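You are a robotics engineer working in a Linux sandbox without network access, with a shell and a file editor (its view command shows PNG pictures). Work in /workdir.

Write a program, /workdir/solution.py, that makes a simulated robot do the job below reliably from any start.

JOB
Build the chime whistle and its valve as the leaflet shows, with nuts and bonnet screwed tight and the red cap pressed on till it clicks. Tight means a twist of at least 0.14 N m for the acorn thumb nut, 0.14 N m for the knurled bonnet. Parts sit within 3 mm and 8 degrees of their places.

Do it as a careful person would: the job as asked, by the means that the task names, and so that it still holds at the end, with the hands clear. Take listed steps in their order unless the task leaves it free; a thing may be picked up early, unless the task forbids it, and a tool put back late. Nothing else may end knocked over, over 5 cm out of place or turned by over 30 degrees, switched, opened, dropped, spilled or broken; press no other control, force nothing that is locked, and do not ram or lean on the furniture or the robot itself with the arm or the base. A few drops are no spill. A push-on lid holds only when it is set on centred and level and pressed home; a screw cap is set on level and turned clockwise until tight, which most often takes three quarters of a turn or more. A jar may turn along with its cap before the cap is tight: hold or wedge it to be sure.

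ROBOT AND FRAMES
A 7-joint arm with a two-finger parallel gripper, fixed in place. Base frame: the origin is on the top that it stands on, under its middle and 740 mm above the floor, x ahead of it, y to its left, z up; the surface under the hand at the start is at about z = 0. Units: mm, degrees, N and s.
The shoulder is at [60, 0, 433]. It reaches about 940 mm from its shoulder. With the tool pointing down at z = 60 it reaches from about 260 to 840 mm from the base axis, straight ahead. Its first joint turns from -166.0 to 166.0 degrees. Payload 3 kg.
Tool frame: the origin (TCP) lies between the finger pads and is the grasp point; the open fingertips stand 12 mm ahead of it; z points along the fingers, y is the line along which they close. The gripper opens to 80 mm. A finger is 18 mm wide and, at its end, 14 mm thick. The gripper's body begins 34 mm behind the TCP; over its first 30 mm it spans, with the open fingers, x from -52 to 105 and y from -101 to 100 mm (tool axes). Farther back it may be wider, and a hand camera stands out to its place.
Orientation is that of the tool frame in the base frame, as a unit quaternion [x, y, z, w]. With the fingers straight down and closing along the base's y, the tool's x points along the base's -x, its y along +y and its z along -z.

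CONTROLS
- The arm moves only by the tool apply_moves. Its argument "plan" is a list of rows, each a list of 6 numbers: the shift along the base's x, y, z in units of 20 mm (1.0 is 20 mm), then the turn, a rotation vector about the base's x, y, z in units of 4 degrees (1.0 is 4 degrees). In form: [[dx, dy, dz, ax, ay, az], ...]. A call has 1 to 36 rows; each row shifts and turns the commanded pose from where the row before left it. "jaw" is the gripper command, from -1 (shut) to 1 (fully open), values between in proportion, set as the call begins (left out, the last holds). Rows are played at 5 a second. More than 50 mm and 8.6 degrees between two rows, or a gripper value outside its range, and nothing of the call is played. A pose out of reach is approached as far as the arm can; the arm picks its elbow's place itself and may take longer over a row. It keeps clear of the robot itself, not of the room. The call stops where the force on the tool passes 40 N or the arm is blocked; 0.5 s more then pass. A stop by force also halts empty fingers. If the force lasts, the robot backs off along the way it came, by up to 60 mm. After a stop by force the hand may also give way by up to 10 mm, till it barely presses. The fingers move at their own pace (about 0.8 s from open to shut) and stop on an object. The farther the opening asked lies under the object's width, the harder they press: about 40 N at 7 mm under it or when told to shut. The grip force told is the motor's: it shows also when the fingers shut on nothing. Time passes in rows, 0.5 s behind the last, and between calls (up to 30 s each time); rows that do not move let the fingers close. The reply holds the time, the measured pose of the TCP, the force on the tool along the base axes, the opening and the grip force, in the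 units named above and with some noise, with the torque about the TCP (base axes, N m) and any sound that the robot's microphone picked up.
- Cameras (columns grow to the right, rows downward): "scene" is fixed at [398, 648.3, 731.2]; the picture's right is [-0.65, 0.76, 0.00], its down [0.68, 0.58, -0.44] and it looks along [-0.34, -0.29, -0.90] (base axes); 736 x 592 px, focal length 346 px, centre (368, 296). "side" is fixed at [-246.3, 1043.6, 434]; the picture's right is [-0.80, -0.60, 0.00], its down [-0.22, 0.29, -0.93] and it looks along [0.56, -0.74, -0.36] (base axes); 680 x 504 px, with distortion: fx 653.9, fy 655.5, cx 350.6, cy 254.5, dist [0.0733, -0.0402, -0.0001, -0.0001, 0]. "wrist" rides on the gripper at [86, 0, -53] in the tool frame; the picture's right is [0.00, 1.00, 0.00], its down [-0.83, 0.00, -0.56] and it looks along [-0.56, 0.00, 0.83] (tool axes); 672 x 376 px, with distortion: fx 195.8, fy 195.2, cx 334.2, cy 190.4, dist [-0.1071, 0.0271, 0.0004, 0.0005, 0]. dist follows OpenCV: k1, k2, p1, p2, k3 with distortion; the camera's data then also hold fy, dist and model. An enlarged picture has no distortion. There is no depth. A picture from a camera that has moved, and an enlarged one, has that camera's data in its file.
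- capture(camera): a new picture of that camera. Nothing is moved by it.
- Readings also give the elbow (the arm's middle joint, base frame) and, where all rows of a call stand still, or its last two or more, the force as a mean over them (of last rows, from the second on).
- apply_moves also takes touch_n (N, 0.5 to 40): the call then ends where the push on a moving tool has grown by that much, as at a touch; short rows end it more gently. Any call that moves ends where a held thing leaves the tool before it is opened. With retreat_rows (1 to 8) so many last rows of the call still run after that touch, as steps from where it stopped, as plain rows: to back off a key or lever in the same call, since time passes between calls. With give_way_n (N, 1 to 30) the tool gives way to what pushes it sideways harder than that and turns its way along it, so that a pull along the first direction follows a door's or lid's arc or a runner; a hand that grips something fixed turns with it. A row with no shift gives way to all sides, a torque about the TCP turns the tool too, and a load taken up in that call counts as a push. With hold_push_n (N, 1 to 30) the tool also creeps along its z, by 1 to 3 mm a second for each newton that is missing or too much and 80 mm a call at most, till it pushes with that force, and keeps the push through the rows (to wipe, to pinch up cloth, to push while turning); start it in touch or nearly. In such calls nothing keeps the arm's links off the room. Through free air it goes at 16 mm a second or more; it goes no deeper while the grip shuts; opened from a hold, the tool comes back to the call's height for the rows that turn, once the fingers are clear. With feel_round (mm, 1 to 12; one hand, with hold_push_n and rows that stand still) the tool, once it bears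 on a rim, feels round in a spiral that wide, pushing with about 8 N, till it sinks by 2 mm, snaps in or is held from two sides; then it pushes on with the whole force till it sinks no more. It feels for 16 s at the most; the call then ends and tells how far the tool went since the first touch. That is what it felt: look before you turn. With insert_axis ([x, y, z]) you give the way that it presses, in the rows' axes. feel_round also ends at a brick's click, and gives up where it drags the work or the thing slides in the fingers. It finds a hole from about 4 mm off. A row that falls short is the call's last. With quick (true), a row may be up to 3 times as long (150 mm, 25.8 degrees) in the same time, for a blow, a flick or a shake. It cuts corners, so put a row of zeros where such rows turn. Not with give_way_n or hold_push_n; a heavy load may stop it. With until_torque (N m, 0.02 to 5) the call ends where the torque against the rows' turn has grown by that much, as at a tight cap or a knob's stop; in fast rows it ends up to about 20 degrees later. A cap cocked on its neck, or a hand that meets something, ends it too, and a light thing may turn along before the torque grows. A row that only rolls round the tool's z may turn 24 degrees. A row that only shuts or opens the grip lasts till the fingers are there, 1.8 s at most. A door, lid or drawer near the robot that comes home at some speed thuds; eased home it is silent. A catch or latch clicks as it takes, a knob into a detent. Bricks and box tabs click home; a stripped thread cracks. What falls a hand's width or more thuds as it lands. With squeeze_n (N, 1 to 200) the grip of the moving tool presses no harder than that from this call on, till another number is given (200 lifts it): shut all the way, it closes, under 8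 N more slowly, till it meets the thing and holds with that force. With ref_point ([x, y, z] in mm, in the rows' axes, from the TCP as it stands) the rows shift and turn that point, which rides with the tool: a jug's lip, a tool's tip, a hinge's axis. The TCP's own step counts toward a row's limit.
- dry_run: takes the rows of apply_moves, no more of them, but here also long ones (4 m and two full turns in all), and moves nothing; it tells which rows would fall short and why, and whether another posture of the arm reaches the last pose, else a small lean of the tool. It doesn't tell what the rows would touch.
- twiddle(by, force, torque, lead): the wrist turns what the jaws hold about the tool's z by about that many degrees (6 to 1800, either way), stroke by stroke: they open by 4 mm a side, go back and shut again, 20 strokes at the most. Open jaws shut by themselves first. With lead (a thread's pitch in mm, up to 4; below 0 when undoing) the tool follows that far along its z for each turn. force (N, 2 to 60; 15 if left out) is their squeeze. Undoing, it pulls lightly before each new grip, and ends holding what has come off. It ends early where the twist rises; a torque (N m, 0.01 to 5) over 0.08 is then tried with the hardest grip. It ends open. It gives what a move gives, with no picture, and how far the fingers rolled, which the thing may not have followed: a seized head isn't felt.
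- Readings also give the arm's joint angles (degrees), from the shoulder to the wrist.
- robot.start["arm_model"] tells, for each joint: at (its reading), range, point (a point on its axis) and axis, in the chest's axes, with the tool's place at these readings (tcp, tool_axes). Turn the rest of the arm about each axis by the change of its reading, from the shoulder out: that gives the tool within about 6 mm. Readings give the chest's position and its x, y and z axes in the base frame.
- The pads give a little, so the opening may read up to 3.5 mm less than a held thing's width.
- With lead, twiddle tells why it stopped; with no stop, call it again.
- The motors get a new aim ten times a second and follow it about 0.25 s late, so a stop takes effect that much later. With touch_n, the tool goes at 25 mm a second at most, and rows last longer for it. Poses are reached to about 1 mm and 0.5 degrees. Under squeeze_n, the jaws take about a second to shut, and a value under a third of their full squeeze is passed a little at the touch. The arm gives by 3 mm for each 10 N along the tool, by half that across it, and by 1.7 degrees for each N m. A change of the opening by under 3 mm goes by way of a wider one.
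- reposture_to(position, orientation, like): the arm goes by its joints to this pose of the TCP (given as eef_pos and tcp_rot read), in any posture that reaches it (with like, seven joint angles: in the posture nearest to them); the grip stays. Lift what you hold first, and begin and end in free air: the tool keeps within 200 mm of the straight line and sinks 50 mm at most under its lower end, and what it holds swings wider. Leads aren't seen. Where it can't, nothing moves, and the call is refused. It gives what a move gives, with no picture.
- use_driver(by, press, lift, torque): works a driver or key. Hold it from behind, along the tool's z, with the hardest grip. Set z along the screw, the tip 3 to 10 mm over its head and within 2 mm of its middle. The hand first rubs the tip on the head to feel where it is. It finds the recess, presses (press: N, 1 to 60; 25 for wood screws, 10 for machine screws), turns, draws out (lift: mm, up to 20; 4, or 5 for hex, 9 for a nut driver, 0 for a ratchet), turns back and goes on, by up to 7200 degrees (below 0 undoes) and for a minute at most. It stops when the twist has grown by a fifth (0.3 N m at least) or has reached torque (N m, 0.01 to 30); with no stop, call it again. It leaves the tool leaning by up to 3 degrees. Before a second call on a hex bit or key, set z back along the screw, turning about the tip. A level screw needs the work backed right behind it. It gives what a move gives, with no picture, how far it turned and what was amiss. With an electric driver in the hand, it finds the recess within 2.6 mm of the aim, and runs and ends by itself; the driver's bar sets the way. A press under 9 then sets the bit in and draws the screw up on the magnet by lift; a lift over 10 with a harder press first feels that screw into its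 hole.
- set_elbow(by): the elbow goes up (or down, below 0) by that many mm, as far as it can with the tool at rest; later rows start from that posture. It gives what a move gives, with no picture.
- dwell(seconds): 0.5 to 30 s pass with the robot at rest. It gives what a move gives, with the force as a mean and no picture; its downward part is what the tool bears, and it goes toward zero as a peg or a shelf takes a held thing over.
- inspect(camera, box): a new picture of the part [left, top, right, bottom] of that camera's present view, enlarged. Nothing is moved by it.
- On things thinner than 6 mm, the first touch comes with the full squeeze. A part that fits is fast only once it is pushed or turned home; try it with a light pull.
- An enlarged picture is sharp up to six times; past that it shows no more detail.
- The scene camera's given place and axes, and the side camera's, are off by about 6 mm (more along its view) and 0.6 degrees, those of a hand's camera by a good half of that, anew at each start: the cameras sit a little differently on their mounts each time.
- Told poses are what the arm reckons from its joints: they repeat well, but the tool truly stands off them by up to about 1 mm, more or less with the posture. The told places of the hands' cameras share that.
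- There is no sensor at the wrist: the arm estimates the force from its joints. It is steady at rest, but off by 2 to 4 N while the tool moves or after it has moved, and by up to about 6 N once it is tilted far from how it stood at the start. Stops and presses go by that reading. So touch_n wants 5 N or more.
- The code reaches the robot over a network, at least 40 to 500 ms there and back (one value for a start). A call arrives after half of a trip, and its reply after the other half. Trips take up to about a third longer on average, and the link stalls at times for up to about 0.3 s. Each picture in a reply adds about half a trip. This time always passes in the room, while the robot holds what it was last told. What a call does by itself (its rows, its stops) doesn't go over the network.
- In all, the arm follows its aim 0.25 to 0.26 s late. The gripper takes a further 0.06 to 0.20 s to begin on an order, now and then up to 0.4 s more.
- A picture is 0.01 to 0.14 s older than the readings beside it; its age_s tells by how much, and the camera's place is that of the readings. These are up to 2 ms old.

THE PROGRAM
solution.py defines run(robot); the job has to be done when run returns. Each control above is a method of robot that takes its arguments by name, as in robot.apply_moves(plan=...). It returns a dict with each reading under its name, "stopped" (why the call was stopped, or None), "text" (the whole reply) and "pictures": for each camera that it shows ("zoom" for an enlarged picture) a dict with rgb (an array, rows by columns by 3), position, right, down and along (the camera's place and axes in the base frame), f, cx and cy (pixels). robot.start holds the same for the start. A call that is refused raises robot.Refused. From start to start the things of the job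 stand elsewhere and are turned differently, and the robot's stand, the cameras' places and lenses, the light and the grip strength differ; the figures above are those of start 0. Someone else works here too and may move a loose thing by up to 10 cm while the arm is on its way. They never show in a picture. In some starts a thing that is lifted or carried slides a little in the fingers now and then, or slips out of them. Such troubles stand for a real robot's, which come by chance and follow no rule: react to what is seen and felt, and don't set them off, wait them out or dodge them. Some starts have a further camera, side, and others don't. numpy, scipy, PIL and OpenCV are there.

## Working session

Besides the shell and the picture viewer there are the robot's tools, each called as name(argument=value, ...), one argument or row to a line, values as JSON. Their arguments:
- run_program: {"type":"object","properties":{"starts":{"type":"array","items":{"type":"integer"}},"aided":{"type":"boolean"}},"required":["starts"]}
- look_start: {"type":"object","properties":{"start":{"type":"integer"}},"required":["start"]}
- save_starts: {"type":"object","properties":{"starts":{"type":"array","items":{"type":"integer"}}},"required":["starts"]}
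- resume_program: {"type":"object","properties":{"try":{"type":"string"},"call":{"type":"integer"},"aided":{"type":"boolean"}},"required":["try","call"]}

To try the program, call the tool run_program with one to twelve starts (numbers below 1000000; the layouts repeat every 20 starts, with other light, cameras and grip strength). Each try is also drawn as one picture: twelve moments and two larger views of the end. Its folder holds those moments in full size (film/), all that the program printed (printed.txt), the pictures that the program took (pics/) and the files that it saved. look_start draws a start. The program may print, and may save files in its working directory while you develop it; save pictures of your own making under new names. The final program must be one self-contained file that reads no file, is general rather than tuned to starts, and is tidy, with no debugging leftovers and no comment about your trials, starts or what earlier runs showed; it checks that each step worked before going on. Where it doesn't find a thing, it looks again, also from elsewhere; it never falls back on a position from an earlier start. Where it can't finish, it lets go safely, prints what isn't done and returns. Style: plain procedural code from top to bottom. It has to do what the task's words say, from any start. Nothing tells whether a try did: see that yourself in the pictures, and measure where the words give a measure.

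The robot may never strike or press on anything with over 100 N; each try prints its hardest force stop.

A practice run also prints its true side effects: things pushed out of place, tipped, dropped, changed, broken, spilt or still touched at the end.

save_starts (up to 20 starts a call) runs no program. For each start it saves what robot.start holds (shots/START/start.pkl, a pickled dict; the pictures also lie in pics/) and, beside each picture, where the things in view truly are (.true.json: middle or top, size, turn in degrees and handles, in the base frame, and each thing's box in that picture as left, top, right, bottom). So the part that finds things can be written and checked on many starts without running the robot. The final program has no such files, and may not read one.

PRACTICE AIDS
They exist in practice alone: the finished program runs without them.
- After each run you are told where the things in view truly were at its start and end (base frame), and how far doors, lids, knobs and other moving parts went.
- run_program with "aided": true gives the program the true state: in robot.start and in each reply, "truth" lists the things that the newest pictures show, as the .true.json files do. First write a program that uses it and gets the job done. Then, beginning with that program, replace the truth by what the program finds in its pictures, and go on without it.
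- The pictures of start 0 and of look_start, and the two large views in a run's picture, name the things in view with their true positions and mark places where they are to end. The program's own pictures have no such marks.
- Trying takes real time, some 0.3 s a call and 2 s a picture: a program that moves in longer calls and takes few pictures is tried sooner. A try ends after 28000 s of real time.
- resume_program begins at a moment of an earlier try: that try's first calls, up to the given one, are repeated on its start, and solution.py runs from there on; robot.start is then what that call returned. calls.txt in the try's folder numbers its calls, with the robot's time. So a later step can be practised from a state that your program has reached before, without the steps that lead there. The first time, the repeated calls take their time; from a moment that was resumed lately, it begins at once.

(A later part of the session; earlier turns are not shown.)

```bash
cd /workdir && cat src/40_arm.py src/42_room.py src/45_furniture.py src/50_motion.py
```

```text
# ---------------------------------------------------------------- the arm and the room around it

SHOULDER = np.array([60.0, 0.0, 433.0])
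LIMITS = np.array([[-163, 163], [-98, 98], [-163, 163], [8, 173], [-163, 163], [-32, 178], [-207, 117]], float)
LINKS = [(0, 0, 0), (0, 0, -90), (0, 316, 90), (82.5, 0, 90), (-82.5, 384, -90), (0, 0, 90), (88, 0, 90)]
FLANGE = 207.0
ARM_BALLS = np.array([(2, 0, 0, -70, 65), (2, 82, 40, 0, 65), (3, 0, 0, 40, 65), (4, 0, 0, -240, 62), (4, 0, 35, -165, 55),
                      (4, 0, 80, -85, 42), (4, 0, 70, 0, 62), (5, 0, 0, 0, 58), (5, 88, 35, 0, 56), (5, 88, -25, 0, 52)])



def forward(joints):
    """Origins and axes of the seven links and of the tool, for rows of joint readings."""
    angles = np.asarray(joints, float) * [1, 1, 1, -1, 1, -1, 1] + [0, 0, 0, 0, 0, 180, 180]
    p = np.broadcast_to(SHOULDER, angles.shape[:-1] + (3,))
    R = np.broadcast_to(np.eye(3), angles.shape[:-1] + (3, 3))
    points, frames = [], []
    for k, (a, d, twist) in enumerate(LINKS):
        p = p + a * R[..., 0]
        R = R @ turn(0, twist) @ turn(2, angles[..., k])
        p = p + d * R[..., 2]
        points.append(p)
        frames.append(R)
    return np.stack(points + [p + FLANGE * R[..., 2]], -2), np.stack(frames + [R], -3)


def inverse(p, R, last=np.arange(-206.0, 117.0, 2.0)):
    """All postures that reach a tool pose, one family for each angle of the last joint."""
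    R6 = R @ turn(2, -(last + 180)) @ turn(0, -90)
    wrist = p - FLANGE * R[:, 2] - 88 * R6[..., 0]
    back = np.einsum('nji,nj->ni', R6, SHOULDER - wrist)
    upper, lower = np.hypot(316, 82.5), np.hypot(384, 82.5)
    with np.errstate(invalid='ignore'):
        inner = np.arccos((upper ** 2 + lower ** 2 - (back ** 2).sum(1)) / (2 * upper * lower))
        q4 = inner - np.arctan2(82.5, 316) - np.arctan2(82.5, 384) - np.pi
        across = 82.5 - 82.5 * np.cos(q4) - 316 * np.sin(q4)
        along = -384 + 82.5 * np.sin(q4) - 316 * np.cos(q4)
        spread = np.arccos(along / np.hypot(back[:, 0], back[:, 1]))
    found = []
    for side in (1, -1):
        q6 = np.arctan2(back[:, 0], back[:, 1]) + side * spread
        R5 = R6 @ turn(2, -np.degrees(q6)) @ turn(0, -90)
        local = np.einsum('nji,nj->ni', R5, SHOULDER - wrist)
        q5 = np.arctan2(-local[:, 1] * np.sign(across), local[:, 0] * np.sign(across))
        R3 = R5 @ turn(2, -np.degrees(q5)) @ turn(0, 90) @ turn(2, -np.degrees(q4)) @ turn(0, -90)
        for flip in (1, -1):
            q1 = np.arctan2(flip * R3[:, 1, 2], flip * R3[:, 0, 2])
            q2 = flip * np.arccos(np.clip(R3[:, 2, 2], -1, 1))
            q3 = np.arctan2(flip * R3[:, 2, 1], -flip * R3[:, 2, 0])
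            q = np.degrees(np.stack([q1, q2, q3, -q4, q5, np.pi - q6], 1))
            found.append(np.column_stack([(q + 180) % 360 - 180, last]))
    found = np.vstack(found)
    return found[np.all((found > LIMITS[:, 0]) & (found < LIMITS[:, 1]), 1)]
def surface(part):
    """Points on the outside of a part, in the frame that its foot and axis are given in."""
    return part['foot'] + SHAPES[part['name']]['skin'] @ frame_about(part['axis']).T


def middle(part):
    return part['foot'] + part['axis'] * SHAPES[part['name']]['height'] / 2


def room_of(cell, without=None):
    """What the robot must keep off: big things as blocks, small things as points."""
    blocks = [(np.zeros(3), np.eye(3), np.array([(-3000, -3000, -500), (3000, 3000, 0.3)])), (np.zeros(3), np.eye(3), STAND)]
    points = [np.zeros((0, 3))] + [surface(part) for part in cell['loose'] if part is not without]
    if cell['wall'] is not None:
        blocks.append((placed(cell['wall'], np.zeros(3)), turn(2, cell['wall'][2]), np.array([(-12, -3000, 0), (3000, 3000, 3000)])))
    if cell['leaflet'] is not None:
        origin, R = placed(cell['leaflet'], np.zeros(3)), turn(2, cell['leaflet'][2])
        blocks.append((origin, R @ turn(1, LEAFLET_LEAN), LEAFLET + [(-6, -6, 0), (60, 6, 8)]))
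        blocks.append((origin, R, EASEL))
    for board in cell['boards']:
        blocks.append((placed(board['pose'], np.zeros(3)), turn(2, board['pose'][2]), BOARD))
        points += [np.array([(x, y, z) for x, y in board['pegs'] for z in (15, 21, 27, 33)]).reshape(-1, 3)]
    if cell['manifold'] is not None:
        pose = cell['manifold']
        blocks += [(placed(pose, np.zeros(3)), turn(2, pose[2]), box) for box in (PLATE, BAR + [(0, 0, 0), (17, 0, 0)])]
        points += [placed(pose, foot + shape['skin']) for shape, foot in FITTINGS]
        points += [placed(pose, surface(part)) for part in cell['built']]
    return [np.array(column, float) for column in zip(*blocks)], np.vstack(points)


def block_distance(room, points):
    origins, frames, boxes = room[0]
    return box_distance((points - origins[:, None]) @ frames, boxes[:, :1], boxes[:, 1:]).min(0)


@lru_cache(maxsize=None)
def hand_model(opening):
    """The hand's boxes, with a margin on all but the fingers, and points along their edges."""
    boxes = hand_boxes(opening)
    boxes[6:] += [[-1.5], [1.5]]
    points = [box_edges(low, high, step=6 if k < 6 else 22)[0] for k, (low, high) in enumerate(boxes)]
    return boxes, np.vstack(points + [corners(low, high) for low, high in boxes])


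def hand_clearance(room, p, R, opening):
    boxes, skin = hand_model(int(np.ceil(opening)))
    skin = p + skin @ R.T
    column = np.maximum(np.hypot(*(skin - SHOULDER)[:, :2].T) - 85, skin[:, 2] - 520).min()
    near = (room[1] - p) @ R
    near = near[np.all((near > [-95, -125, -280]) & (near < [135, 125, 35]), 1)]
    return min(block_distance(room, skin).min(), column, box_distance(near[:, None], boxes[:, 0], boxes[:, 1]).min(initial=25))


def arm_clearance(room, postures):
    """How far the arm above the hand stays from the room, for rows of joint readings."""
    origins, frames = forward(postures)
    link = ARM_BALLS[:, 0]
    balls = origins[:, link] + np.einsum('nbij,bj->nbi', frames[:, link], ARM_BALLS[:, 1:4])
    gap = block_distance(room, balls.reshape(-1, 3)).reshape(balls.shape[:2])
    gap[:, 6:] = np.minimum(gap, np.maximum(np.linalg.norm((balls - SHOULDER)[..., :2], axis=2) - 85, balls[..., 2] - 520))[:, 6:]
    low = balls[..., 2] < 260
    if low.any() and len(room[1]):
        gap[low] = np.minimum(gap[low], np.linalg.norm(balls[low][:, None] - room[1][::7], axis=2).min(1))
    return (gap - ARM_BALLS[:, 4]).min(1) - 8


def strain(postures):
    """How awkward postures are: twisted, near a joint's stop or nearly stretched out."""
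    slack = np.minimum(postures - LIMITS[:, 0], LIMITS[:, 1] - postures)
    return (np.abs(postures[:, 2]) / 40 + np.abs(postures[:, 4]) / 100 + ((np.maximum(10 - slack, 0) / 6) ** 2).sum(1)
            + (np.maximum(48 - postures[:, 3], 0) / 7) ** 2 + np.maximum(np.abs(postures[:, 0]) - 115, 0) / 10)


def posture_for(room, p, R, near=None, weight=0.002):
    """The easiest posture for a tool pose that keeps the arm clear, and its cost; or None."""
    postures = inverse(p, R)
    cost = strain(postures) + (0 if near is None else weight * np.abs(postures - near).sum(1))
    order = np.argsort(cost)
    for batch in (order[:1], order[1:60:3]):
        if len(batch):
            clear = batch[arm_clearance(room, postures[batch]) > 0]
            if len(clear):
                return postures[clear[0]], cost[clear[0]]
    return None
# ---------------------------------------------------------------- finding the big things

def from_above(cell, views, colour, z):
    """A map of one material at height z, put together from several pictures."""
    points = np.dstack([MAP, np.full(MAP.shape[:2], float(z))])
    total, weights = 0.4e-4, 1e-4
    for view in views:
        pixels = project(view, points)
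        weight = (sample(uncovered(view), pixels) > 0.99) * (600 / np.linalg.norm(points - view['p'], axis=2)) ** 6
        total, weights = total + weight * sample(colours(cell, view)[colour], pixels), weights + weight
    return (total / weights).astype(np.float32)


def best_place(patches, yaws, allowed):
    """The pose (x, y, yaw) at which rectangular patches, each with its own map, add up to most."""
    count = int(max(np.hypot(*np.abs(box).max(0)) for _, box in patches) / MAP_STEP) + 1
    offsets = MAP_STEP * np.dstack(np.meshgrid(*[np.arange(-count, count + 1)] * 2))
    crop = tuple(slice(max(0, index.min() - count), index.max() + count) for index in np.nonzero(allowed))
    best = (-np.inf, None)
    for yaw in yaws:
        local, kernels = offsets @ turn(2, yaw)[:2, :2], {}
        for layer, (low, high) in patches:
            inside = np.all((local > low) & (local < high), 2).astype(np.float32)
            kernels[id(layer)] = layer, kernels.get(id(layer), (0, 0))[1] + inside / (inside.sum() * len(patches))
        score = allowed[crop] * sum(cv2.filter2D(layer[crop], -1, kernel, borderType=cv2.BORDER_CONSTANT) for layer, kernel in kernels.values())
        if score.max() > best[0]:
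            best = score.max(), np.append(MAP[crop].reshape(-1, 2)[score.argmax()], yaw)
    return best


def strips(half_x, half_y, inner, outer):
    """Four strips along the sides of a rectangle, from inner to outer mm outside it."""
    return [np.array(box) * side for side in (1, -1) for box in (
        [(half_x + inner, -half_y), (half_x + outer, half_y)][::side], [(-half_x, half_y + inner), (half_x, half_y + outer)][::side])]


def near(place, reach):
    return np.linalg.norm(MAP - place[:2], axis=2) < reach


def fit_frame(views, pose, low, high, lean, spans):
    """Fits the pose of a rectangle, which may lean about its own y axis, to the pictures' edges."""
    points, tangents = (column @ turn(1, lean).T for column in box_edges(low, high, 8))

    def model(view, values):
        return placed(values, points), tangents @ turn(2, values[2]).T, lambda other: project(view, placed(other, points))
    return fit_edges(views, model, pose, [10, 10, 3], spans)[:2]


def find_manifold(cell, views):
    """The manifold's place, with its two ends not yet told apart; None if it is not in the pictures."""
    ground = from_above(cell, views, 'table', 0) + from_above(cell, views, 'wood', 10)
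    plate, bar = from_above(cell, views, 'grey', PLATE[1, 2]), from_above(cell, views, 'brass', BAR[1, 2])
    patches = [(plate, box) for box in strips(*PLATE[1, :2], -20, -3)[1::2]] + [(bar, np.array([(-85, -11), (85, 11)]))] * 2
    score, pose = best_place(patches + [(ground, box) for box in strips(*PLATE[1, :2], 6, 22)], np.arange(0, 180, 5), near(SHOULDER, 850))
    return pose if score > 0.7 else None


def find_furniture(cell, views):
    """Finds the leaflet on its easel, the wall behind it and the two boards."""
    table, wood, paper = (from_above(cell, views, *layer) for layer in (('table', 0), ('wood', BOARD[1, 2]), ('paper', 0)))
    ground, half = table + wood, LEAFLET[1, 1]
    patches = [(paper, np.array([(2, y), (22, y + half / 2)])) for y in np.arange(-2, 2) * half / 2]
    patches += [(ground, np.array([(-22, -half), (-3, half)]))] * 3
    patches += [(ground, np.array([(-5, y), (10, y + 25)])) for y in (-half - 35, half + 10)]
    away = heading(cell['manifold'] - SHOULDER)
    score, pose = best_place(patches, away + np.arange(-90, 91, 4), near(cell['manifold'], 450))
    cell['leaflet'] = fit_frame(views, pose, *LEAFLET, LEAFLET_LEAN, [20, 14, 10, 7, 5, 3, 2])[0] if score > 0.6 else None
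    patches = [(table, np.array([(-25, -520), (0, 520)])), (1 - ground, np.array([(0, -520), (25, 520)]))]
    behind = placed(pose, [WALL, 0, 0])
    cell['wall'] = best_place(patches, pose[2] + np.arange(-12, 13), near(behind, 130))[1]
    disc = cv2.getStructuringElement(cv2.MORPH_ELLIPSE, (25, 25))
    top = cv2.morphologyEx((ground > 0.3).astype(np.uint8), cv2.MORPH_CLOSE, disc) & near(cell['manifold'], 900)
    cell['table'], cell['boards'] = top.astype(np.float32), []
    allowed = near(cell['manifold'], 600)
    for _ in range(2):
        patches = [(wood, box) for box in strips(*BOARD[1, :2], -30, -2)] + [(table, box) for box in strips(*BOARD[1, :2], 2, 16)]
        score, pose = best_place(patches, np.arange(0, 180, 4), allowed)
        if score > 0.55:
            cell['boards'].append(dict(pose=pose, pegs=[]))
            allowed &= ~near(pose, 220)
# ---------------------------------------------------------------- moving and looking

class Trouble(Exception):
    """A step did not go as planned."""


class NoWay(Trouble):
    """No way was found for a move, and nothing has moved."""


def note(cell, reply):
    cell['p'], cell['R'] = np.array(reply['eef_pos'], float), Rotation.from_quat(reply['tcp_rot']).as_matrix()
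    cell['joints'], cell['opening'] = np.array(reply['joint angles'], float), reply['opening']
    cell['aim'] = cell['p'], cell['R']


def send(cell, control, **arguments):
    reply = getattr(cell['robot'], control)(**arguments)
    if 'eef_pos' in reply:
        note(cell, reply)
    return reply


def slide(cell, p, R=None, speed=120.0, rest=1, **options):
    """Moves the tool along a straight line, at about speed mm/s, and lets it come to rest."""
    start, start_R = cell['aim']
    R = start_R if R is None else R
    shift, twist = p - start, spin_of(R @ start_R.T)
    count = int(np.clip(np.ceil(max(np.linalg.norm(shift) * 5 / speed, np.linalg.norm(twist) / 8)), 1, 36 - rest))
    row = np.concatenate([shift / 20, twist / 4]) / count
    reply = send(cell, 'apply_moves', plan=[row.tolist()] * count + [[0.0] * 6] * rest, **options)
    if not reply['stopped'] and np.linalg.norm(cell['p'] - p) < 5:
        cell['aim'] = p, R
    elif "row's line" in (reply['stopped'] or ''):
        cell['aim'] = start + unit(shift) * np.dot(cell['p'] - start, unit(shift)), R
    return reply


def go(cell, p, R=None, speed=120.0, **options):
    """A straight move through free air that has to arrive."""
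    reply = slide(cell, p, R, speed, **options)
    if reply['stopped'] or np.linalg.norm(cell['p'] - p) > 3:
        raise Trouble(f"a move fell short ({reply['stopped']})")


def set_jaws(cell, opening, **options):
    return slide(cell, *cell['aim'], rest=0, jaw=float(np.clip(opening / 40 - 1, -1, 1)), **options)


def carried(cell, p, R):
    return np.zeros((0, 3)) if cell['held'] is None else p + surface(cell['held']) @ R.T


def lowest(cell, p, R):
    """The height of the lowest point of the hand and of what it holds."""
    return np.vstack([p + hand_model(80)[1] @ R.T, carried(cell, p, R)])[:, 2].min()


def sweep_is_clear(cell, room, first, last, margin):
    postures = np.linspace(first, last, int(np.abs(last - first).max() / 5) + 3)
    if arm_clearance(room, postures).min() < 0:
        return False
    origins, frames = forward(postures)
    for p, R in zip(origins[:, -1], frames[:, -1]):
        load = carried(cell, p, R)[::5]
        if hand_clearance(room, p, R, cell['opening']) < margin or lowest(cell, p, R) < 100:
            return False
        if len(load) and min(block_distance(room, load).min(), cdist(load, room[1][::3]).min(initial=99)) < margin:
            return False
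    return True


def raised(cell, room, p, R, posture, height):
    """A pose from which nothing of the hand hangs below height, reached from p on a free line."""
    rise = height - lowest(cell, p, R)
    if rise < 10:
        return p, posture
    outward = unit((p - SHOULDER) * [1, 1, 0])
    for drift in (0, 0.4, -0.4, 0.9, -0.9):
        top = p + rise * (UP + drift * outward)
        found = posture_for(room, top, R, posture, 0.03)
        if found and found[1] < 12 and all(hand_clearance(room, q, R, cell['opening']) > 0 for q in np.linspace(p, top, 6)[1:]):
            return top, found[0]
    return None


def swing(cell, posture):
    """Goes to a posture by the joints, in stretches that stay close to the way that was checked."""
    first = cell['joints']
    count = int(np.ceil(np.max(np.abs(posture - first) / [65, 50, 70, 50, 90, 70, 200])))
    for step in np.linspace(first, posture, count + 1)[1:]:
        origins, frames = forward(step)
        try:
            reply = send(cell, 'reposture_to', position=origins[-1].tolist(), like=step.tolist(),
                         orientation=Rotation.from_matrix(frames[-1]).as_quat().tolist())
        except cell['robot'].Refused as refusal:
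            raise Trouble(f'the arm cannot go there ({refusal})')
        if reply['stopped']:
            raise Trouble(f"the arm was stopped ({reply['stopped']})")
        cell['aim'] = origins[-1], frames[-1]


def travel(cell, p, R, posture, rest=2):
    """Goes up, across above everything, and down to a pose in free air."""
    room = room_of(cell)
    for direct in (True, False):
        for height in (110, 180, 250, 330):
            start, end = raised(cell, room, cell['p'], cell['R'], cell['joints'], height), raised(cell, room, p, R, posture, height)
            if start is None or end is None:
                continue
            between = (start[1] + end[1]) / 2
            stops = [end[1]] if direct else [np.array([between[0], -15, 0, 135, 0, 60, between[6]]), end[1]]
            if all(sweep_is_clear(cell, room, a, b, 14) for a, b in zip([start[1]] + stops, stops)):
                if np.linalg.norm(start[0] - cell['p']) > 5:
                    slide(cell, start[0], speed=160, rest=0)
                for stop in stops:
                    swing(cell, stop)
                if rest or np.linalg.norm(end[0] - p) > 5:
                    go(cell, p, R, speed=160, rest=rest)
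                return
    raise NoWay('no free way there')


def camera_at(cell, p, R):
    """The wrist camera as it would stand with the tool at a pose."""
    offset, axes = cell['mount']
    return correct(dict(cell['lens'], told_p=p + R @ offset, told_R=axes @ R.T, tool=(p, R, cell['opening'])), cell['error'])


def photograph(cell, box=None):
    if box is None:
        view = as_view(send(cell, 'capture', camera='wrist')['pictures']['wrist'])
    else:
        view = as_view(send(cell, 'inspect', camera='wrist', box=[int(round(v)) for v in box])['pictures']['zoom'])
    offset, axes = cell['mount']
    R = view['told_R'].T @ axes
    view['tool'] = (view['told_p'] - R @ offset, R, cell['opening'])
    return correct(view, cell['error'])


def look_at(cell, points, pad):
    """An enlarged picture from the wrist of the points and pad mm around them."""
    pixels = project(camera_at(cell, cell['p'], cell['R']), (points[:, None] + pad * np.vstack([np.eye(3), -np.eye(3)])).reshape(-1, 3))
    size = np.array(cell['lens']['rgb'].shape[1::-1])
    low = np.clip(pixels.min(0), 0, size - 40)
    return photograph(cell, [*low, *np.clip(pixels.max(0), low + 40, size)])
```

```bash
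cd /workdir && cat src/47_parts.py src/55_survey.py
```

```text
# ---------------------------------------------------------------- finding the parts

def ground_under(cell, point):
    on_board = any(np.all(np.abs(relative(board['pose'], point)[:2]) < BOARD[1, :2]) for board in cell['boards'])
    return BOARD[1, 2] if on_board else 0.0


def resting(name, spot, axis, ground):
    """A part with its middle over a spot and its lowest point on the ground."""
    shape = SHAPES[name]
    lowest_point = (shape['profile'][:, 1] * axis[2] - shape['profile'][:, 0] * np.hypot(*axis[:2])).min()
    return dict(name=name, axis=axis, foot=np.append(spot[:2] - axis[:2] * shape['height'] / 2, ground - lowest_point))


def can_rest(cell, part, ground):
    """Whether a part's middle is over a board, if it is on one, or else the part is clear of the boards."""
    points = surface(part) if ground == 0 else middle(part)[None] * [1, 1, 0] + 5 * UP
    inside = -min([box_distance(relative(board['pose'], points), BOARD[0] - 99 * UP, BOARD[1] + 99 * UP * (ground > 0)).min()
                   for board in cell['boards']], default=99)
    return inside < 2 if ground == 0 else inside > -1


def stances(shape):
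    """The directions that the axis of a part at rest can have."""
    axes = [UP] + list(pointing(np.arange(0, 360, 15), shape['rest']))
    return axes + [-UP] * (shape['kind'] in ('chamber', 'bell', 'bonnet', 'cap'))


def bodies(part):
    """The convex pieces of a part, as points."""
    frame = frame_about(part['axis'])
    return [part['foot'] + ring @ frame.T for ring in SHAPES[part['name']]['rings']]


def free_ground(cell, view):
    """A mask of the pixels that show neither the hand nor any of the big things."""
    mask = uncovered(view).copy()
    big = [box_edges(STAND[0] - 8, STAND[1] + 8, 40)[0]]
    if cell['leaflet'] is not None:
        sheet = box_edges(LEAFLET[0] - [5, 8, 5], LEAFLET[1] + 8, 40)[0] @ turn(1, LEAFLET_LEAN).T
        big.append(placed(cell['leaflet'], np.vstack([sheet, corners(*EASEL) * [1, 1, 0]])))
    pieces = [corners(low - 2, high + 2) for low, high in (PLATE, BAR + [(0, 0, 0), (32, 0, 0)])]
    pieces += [foot + ring * [1.3, 1.3, 1.02] for shape, foot in FITTINGS for ring in shape['rings']]
    pieces += [body + 2 * unit(body - middle(part)) for part in cell['built'] for body in bodies(part)]
    for body in big + [placed(cell['manifold'], piece) for piece in pieces]:
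        paint(view, mask, body, 0)
    return mask


def flatten(cell, view):
    """What a picture shows, laid out on the table top at one millimetre a pixel."""
    height, width = view['rgb'].shape[:2]
    rim = at_height(view, np.array([(0, 0), (width, 0), (0, height), (width, height)]), 0)[:, :2]
    centre = at_height(view, np.array([width, height]) / 2, 0)[:2]
    origin, end = np.maximum(rim.min(0), centre - 380) - 70, np.minimum(rim.max(0), centre + 380) + 70
    x, y = np.meshgrid(*[np.arange(a, b) for a, b in zip(origin, end)])
    pixels = project(view, np.dstack([x, y, 0 * x]))
    known = (sample(free_ground(cell, view), pixels) > 0.99) & (sample(cell['table'], (np.dstack([x, y]) - MAP[0, 0]) / MAP_STEP) > 0.5)
    flat = dict(view=view, origin=origin, known=known.astype(np.float32))
    for colour, gap in COLOURS.items():
        mask = sample(colours(cell, view)[colour], pixels)
        if colour == 'red':
            cloth = cv2.morphologyEx((mask > 0.1).astype(np.uint8), cv2.MORPH_OPEN, np.ones((33, 33)))
            mask *= 1 - cv2.dilate(cloth, np.ones((9, 9)))
        flat[colour] = cv2.morphologyEx(mask * known, cv2.MORPH_CLOSE, cv2.getStructuringElement(cv2.MORPH_ELLIPSE, (gap, gap)))
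    flat['steel'] *= 1 - cv2.dilate(np.maximum(flat['brass'], flat['red']), np.ones((5, 5)))
    return flat


def silhouette(flat, part):
    """The patch of table that a part hides, as a small mask and the place of its corner."""
    eye = flat['view']['p']
    shadows = [eye[:2] + (body - eye)[:, :2] * eye[2] / (eye[2] - body[:, 2:]) - flat['origin'] for body in bodies(part)]
    corner = np.floor(np.vstack(shadows).min(0)).astype(int) - 5
    mask = np.zeros((np.vstack(shadows).max(0).astype(int) - corner + 7)[::-1].clip(1, 400), np.float32)
    for shadow in shadows:
        cv2.fillConvexPoly(mask, cv2.convexHull(np.rint((shadow - corner) * 8).astype(np.int32)), 1, cv2.LINE_8, 3)
    return mask, corner


def window(image, corner, size):
    """A piece of an image, with zeros where it reaches beyond the image."""
    return cv2.warpAffine(image, np.array([[1, 0, -corner[0]], [0, 1, -corner[1]]], float), (int(size[1]), int(size[0])))


def coverage(flat, part):
    """How much of a part's outline is in sight, is filled by its colour, and is overrun by it."""
    mask, corner = silhouette(flat, part)
    colour, known = (window(flat[key], corner, mask.shape) for key in (SHAPES[part['name']]['colour'], 'known'))
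    rim = (cv2.dilate(mask, np.ones((7, 7))) - cv2.dilate(mask, np.ones((3, 3)))) * known
    seen = (mask * known).sum()
    return seen / mask.sum(), (mask * known * colour).sum() / (seen + 1), (rim * colour).sum() / (rim.sum() + 1)


def match_outline(cell, flat, colour, name, axis, spot, reach):
    """Shifts a part by up to reach mm to where its outline covers most of a colour."""
    part = resting(name, spot, axis, ground_under(cell, spot))
    mask, corner = silhouette(flat, part)
    gains = cv2.matchTemplate(window(colour, corner - reach, np.add(mask.shape, 2 * reach)), mask, cv2.TM_CCORR)
    shift = np.array(np.unravel_index(gains.argmax(), gains.shape)[::-1]) - reach
    return gains.max(), spot + np.append(shift, 0) * (1 - middle(part)[2] / flat['view']['p'][2])


def fit_resting(views, name, spot, axis, ground, spans):
    """Fits the place of a part at rest, and the direction of one that lies on its side."""
    def pose_of(values):
        part = resting(name, spot + np.append(values[:2], 0), pointing(heading(axis) + values[2], angle_between(axis, UP) + values[3]), ground)
        return part['foot'], part['axis']
    prior = [3, 3, 10, SHAPES[name]['sway']] if abs(axis[2]) < 0.99 else [3, 3, 0.01, 0.01]
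    values, support, _ = fit_edges(views, part_model(SHAPES[name], pose_of), np.zeros(4), prior, spans)
    foot, axis = pose_of(values)
    return dict(name=name, foot=foot, axis=axis), support


def settle(cell, flat, name, axis, spot, spans=(2, 1.3, 0.8, 0.5, 0.4)):
    """Fits a resting part to a picture's edges; its merit tells how well it explains the picture."""
    best, first = dict(merit=-1), ground_under(cell, spot)
    ray = middle(resting(name, spot, axis, first)) - flat['view']['p']
    for ground in {ground_under(cell, spot + 9 * np.append(way, 0)) for way in CIRCLE[::3]}:
        part, support = fit_resting([flat['view']], name, spot + ray * (ground - first) / ray[2], axis, ground, spans)
        seen, filled, overrun = coverage(flat, part)
        merit = support * min(1, filled / SHAPES[name]['filled']) * (1 - overrun) * min(1, seen + 0.15)
        merit *= (1 if can_rest(cell, part, ground) else 0.75) * (1 if axis[2] > -0.9 else 0.95)
        if merit > best['merit']:
            best = dict(part, merit=merit, seen=seen)
    return best


def identify(cell, flat, colour, blob):
    """The part that best explains a patch of one colour."""
    rows, columns = np.nonzero(blob)
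    gain, eye = (flat[colour] - 0.4) * flat['known'], flat['view']['p']
    centre = np.append(flat['origin'] + [columns.mean(), rows.mean()], 0)
    reach, guesses = int(min(max(np.ptp(rows), np.ptp(columns)) / 2, 45)) + 4, []
    for name, shape in SHAPES.items():
        for axis in stances(shape) if shape['colour'] == colour else []:
            spot = centre + (eye - centre) * middle(resting(name, centre, axis, ground_under(cell, centre)))[2] / eye[2]
            guesses.append((*match_outline(cell, flat, gain, name, axis, spot * [1, 1, 0], reach), name, axis))
    guesses.sort(key=lambda guess: -guess[0])
    tried, best = [], dict(merit=0)
    for score, spot, name, axis in guesses:
        if len(tried) == (14 if best['merit'] < SURE else 8) or score < (0.3 if best['merit'] < SURE else 0.75) * guesses[0][0]:
            break
        if all(name != other or np.dot(axis, way) < 0.8 for other, way in tried):
            tried.append((name, axis))
            part = settle(cell, flat, name, axis, match_outline(cell, flat, gain, name, axis, spot, 6)[1])
            best = max(best, part, key=lambda found: found['merit'])
    return best


def blobs(flat, colour):
    """The patches of one colour that nothing accounts for yet, the largest first."""
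    mask = cv2.morphologyEx((flat[colour] * flat['known'] > 0.4).astype(np.uint8), cv2.MORPH_OPEN, np.ones((3, 3)))
    _, labels, stats, _ = cv2.connectedComponentsWithStats(mask)
    return [labels == k for k in 1 + np.argsort(-stats[1:, 4]) if stats[k, 4] > (30 if colour == 'steel' else 100)]


def account_for(flat, part):
    mask, corner = silhouette(flat, part)
    flat['known'] *= 1 - window(cv2.dilate(mask, np.ones((7, 7))), -corner, flat['known'].shape)


def parts_in(cell, flat):
    """The parts in a picture that nothing accounts for yet."""
    found = []
    for colour in COLOURS:
        for blob in blobs(flat, colour)[:8]:
            for _ in range(4):
                rest = [piece for piece in blobs(flat, colour) if (piece & blob).any()]
                part = identify(cell, flat, colour, rest[0]) if rest else dict(merit=0)
                if part['merit'] < DOUBTFUL:
                    break
                found.append(part)
                account_for(flat, part)
    return found
# ---------------------------------------------------------------- surveying the table

def look_around(cell, azimuths, reach):
    """Wide pictures from high above the table."""
    views = []
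    for azimuth in sorted(azimuths, reverse=heading(cell['p'] - SHOULDER) > 0):
        p, R = SHOULDER * [1, 1, 0] + turn(2, azimuth) @ [reach, 0, 430], tool_frame(azimuth + 180, 14)
        swing(cell, posture_for(room_of(cell), p, R, cell['joints'])[0])
        views.append(photograph(cell))
    return views


def manifold_points(cell):
    return placed(cell['manifold'], np.vstack([corners(*PLATE), list(STUDS.values())]))


def calibrate(cell):
    """Measures the manifold from several sides, and with it how the camera sits on the hand."""
    pose, room, views = cell['manifold'], room_of(cell), []
    outline_points = np.vstack([manifold_points(cell), placed(pose, [(92, 0, 140)])])
    for side, along in ((90, 0), (180, -70), (180, 70), (270, 0))[::1 if cell['joints'][6] < -45 else -1]:
        R = tool_frame(heading(pose - SHOULDER) + side)
        for z in (205, 245, 290):
            p = placed(pose, [along, 0, z]) + 15 * R[:, 0]
            found = posture_for(room, p, R, cell['joints'])
            if found and hand_clearance(room, p, R, 80) > 22:
                travel(cell, p, R, found[0])
                views.append(look_at(cell, outline_points, 14))
                break
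    fits = [fit_manifold(cell, views, pose + [0, 0, flip], [6, 6, 3, 0.01, 3, 3, 8, 0.4, 0.4, 0.4], [10, 8, 6, 4, 3, 2, 1.5, 1, 0.7, 0.5, 0.4])
            for flip in (0, 180)]
    values, support, _ = max(fits, key=lambda fit: fit[1])
    if support < 0.45:
        raise Trouble('the manifold could not be measured')
    cell['manifold'], cell['error'] = values[:3], values[4:]


def survey_furniture(cell):
    """Finds the manifold, the leaflet, the wall and the boards."""
    views = []
    for azimuths, reach in (((-60, 0, 60), 350), ((-90, -30, 30, 90), 400)):
        views += look_around(cell, azimuths, reach)
        cell['green'] = table_colour(views)
        cell['manifold'] = find_manifold(cell, views)
        if cell['manifold'] is not None:
            break
    else:
        raise Trouble('the manifold was not found')
    find_furniture(cell, views)
    calibrate(cell)
    for view in views:
        correct(view, cell['error'])
    if cell['leaflet'] is not None:
        cell['leaflet'] = fit_frame(views, cell['leaflet'], *LEAFLET, LEAFLET_LEAN, [7, 5, 3, 2])[0]
    for board in cell['boards']:
        board['pose'] = fit_frame(views, board['pose'], BOARD[0] * [1, 1, 0] + BOARD[1] * UP, BOARD[1], 0, [8, 5, 3, 2, 1.5])[0]
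    cell['hints'] = sum(from_above(cell, views, colour, 15) for colour in COLOURS)


def in_sight(room, spot, eye):
    """Whether neither the furniture nor the robot's own column stands between a spot and the eye."""
    ray = spot + np.linspace(0.12, 0.9, 24)[:, None] * (eye - spot)
    return block_distance(room, ray).min() > 3 and np.linalg.norm((ray - SHOULDER)[:, :2], axis=1).min() > 110


def stand_over(cell, spot, distance):
    """Brings the camera to look aslant at a spot, from a side that it has not yet been seen from."""
    room, ways = room_of(cell), []
    earlier = [eye - spot for target, eye in cell['looks'] if np.linalg.norm(target - spot) < 130]
    for azimuth in heading(spot - SHOULDER) + np.arange(0, 360, 30):
        for slant in (28, 15, 42):
            R, eye = tool_frame(azimuth, 18 - slant), spot + distance * pointing(azimuth, slant)
            p = eye - R @ cell['mount'][0]
            if in_sight(room, spot, eye) and hand_clearance(room, p, R, 80) > 20:
                found = posture_for(room, p, R, cell['joints'], 0.006)
                if found and found[1] < 12:
                    repeats = sum(3 * np.exp(-angle_between(eye - spot, other) / 25) for other in earlier)
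                    ways.append((found[1] + abs(slant - 28) / 12 + repeats, p, R, found[0]))
    for _, p, R, posture in sorted(ways, key=lambda way: way[0])[:4]:
        try:
            travel(cell, p, R, posture, rest=0)
        except NoWay:
            continue
        cell['looks'].append((spot, p + R @ cell['mount'][0]))
        return True
    return False


def merge(cell, part):
    """Enters a newly seen part, unless one that was seen better stands in its place."""
    rivals = [other for other in cell['loose'] if overlap(part, other)]
    if all(other['merit'] < part['merit'] for other in rivals):
        cell['loose'] = [other for other in cell['loose'] if not overlap(part, other)] + [part]


def overlap(part, other):
    cores = [thing['foot'] + np.linspace(0.15, 0.85, 7)[:, None] * SHAPES[thing['name']]['height'] * thing['axis'] for thing in (part, other)]
    return cdist(*cores).min() < 0.33 * (SHAPES[part['name']]['width'] + SHAPES[other['name']]['width']) + 2


def explain(cell, view):
    """Lays a picture out, forgets the parts that have gone from it and strikes out those surely in it."""
    flat, kept = flatten(cell, view), []
    for part in cell['loose']:
        seen, filled, _ = coverage(flat, part) if in_picture(view, project(view, middle(part)), -150) else (0, 1, 0)
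        if seen < 0.7 or filled > 0.55 * SHAPES[part['name']]['filled']:
            kept += [part]
    cell['loose'], flat['shown'] = kept, flat['known'].copy()
    for part in kept:
        if part['merit'] > SURE and in_picture(view, project(view, middle(part)), -150):
            account_for(flat, part)
    return flat


def examine(cell, box):
    """Looks at a part of the camera's field, and closely at whatever is new there. Gives a map of what was seen."""
    flat = explain(cell, photograph(cell, box))
    for colour in COLOURS:
        for blob in blobs(flat, colour)[:9]:
            if (blob * flat['known']).sum() > 0.5 * blob.sum():
                spots = flat['origin'] + np.argwhere(blob)[::5, ::-1]
                close = explain(cell, look_at(cell, np.column_stack([spots, np.zeros(len(spots))]), 30))
                for part in parts_in(cell, close):
                    if part['seen'] > 0.6:
                        merge(cell, part)
                    if part['seen'] > 0.85:
                        account_for(flat, part)
    return sample(cv2.blur(flat['shown'], (31, 31)), MAP - flat['origin'])


def doubts(cell):
    """The parts that were not seen well, and whether any that is still needed is missing."""
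    done = [part['name'] for part in cell['built']]
    sure = [part['name'] for part in cell['loose'] if part['merit'] > SURE]
    spare = {name: (sure + done).count(name) - (3 if name == 'nut' else 1) for name in SHAPES}
    missing = min(spare.values()) < 0
    for part in cell['loose']:
        if missing and spare[part['name']] > 0:
            part['merit'] = min(part['merit'], SURE)
    return [part for part in cell['loose'] if part['merit'] <= SURE], missing


def search(cell, interest, looks):
    """Looks over the table, where it is of most interest first, until every part is accounted for."""
    interest = interest * cell['table'] * near(SHOULDER, 900) * ~near(SHOULDER, 110)
    for _ in range(looks):
        doubtful, missing = doubts(cell)
        if not missing:
            return
        worth = cv2.GaussianBlur(interest, (0, 0), 80 / MAP_STEP) * cell['table']
        for part in doubtful:
            tries = sum(np.linalg.norm(spot - part['foot']) < 60 for spot, _ in cell['looks'])
            worth += 0.25 ** (tries + 1) * 0.3 * near(part['foot'], 8)
        spot = np.append(MAP.reshape(-1, 2)[worth.argmax()], 15)
        seen = examine(cell, TILE) if stand_over(cell, spot, 350) else 0
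        interest = interest * (1 - 0.9 * seen) * (1 - 0.5 * near(spot, 100))
```

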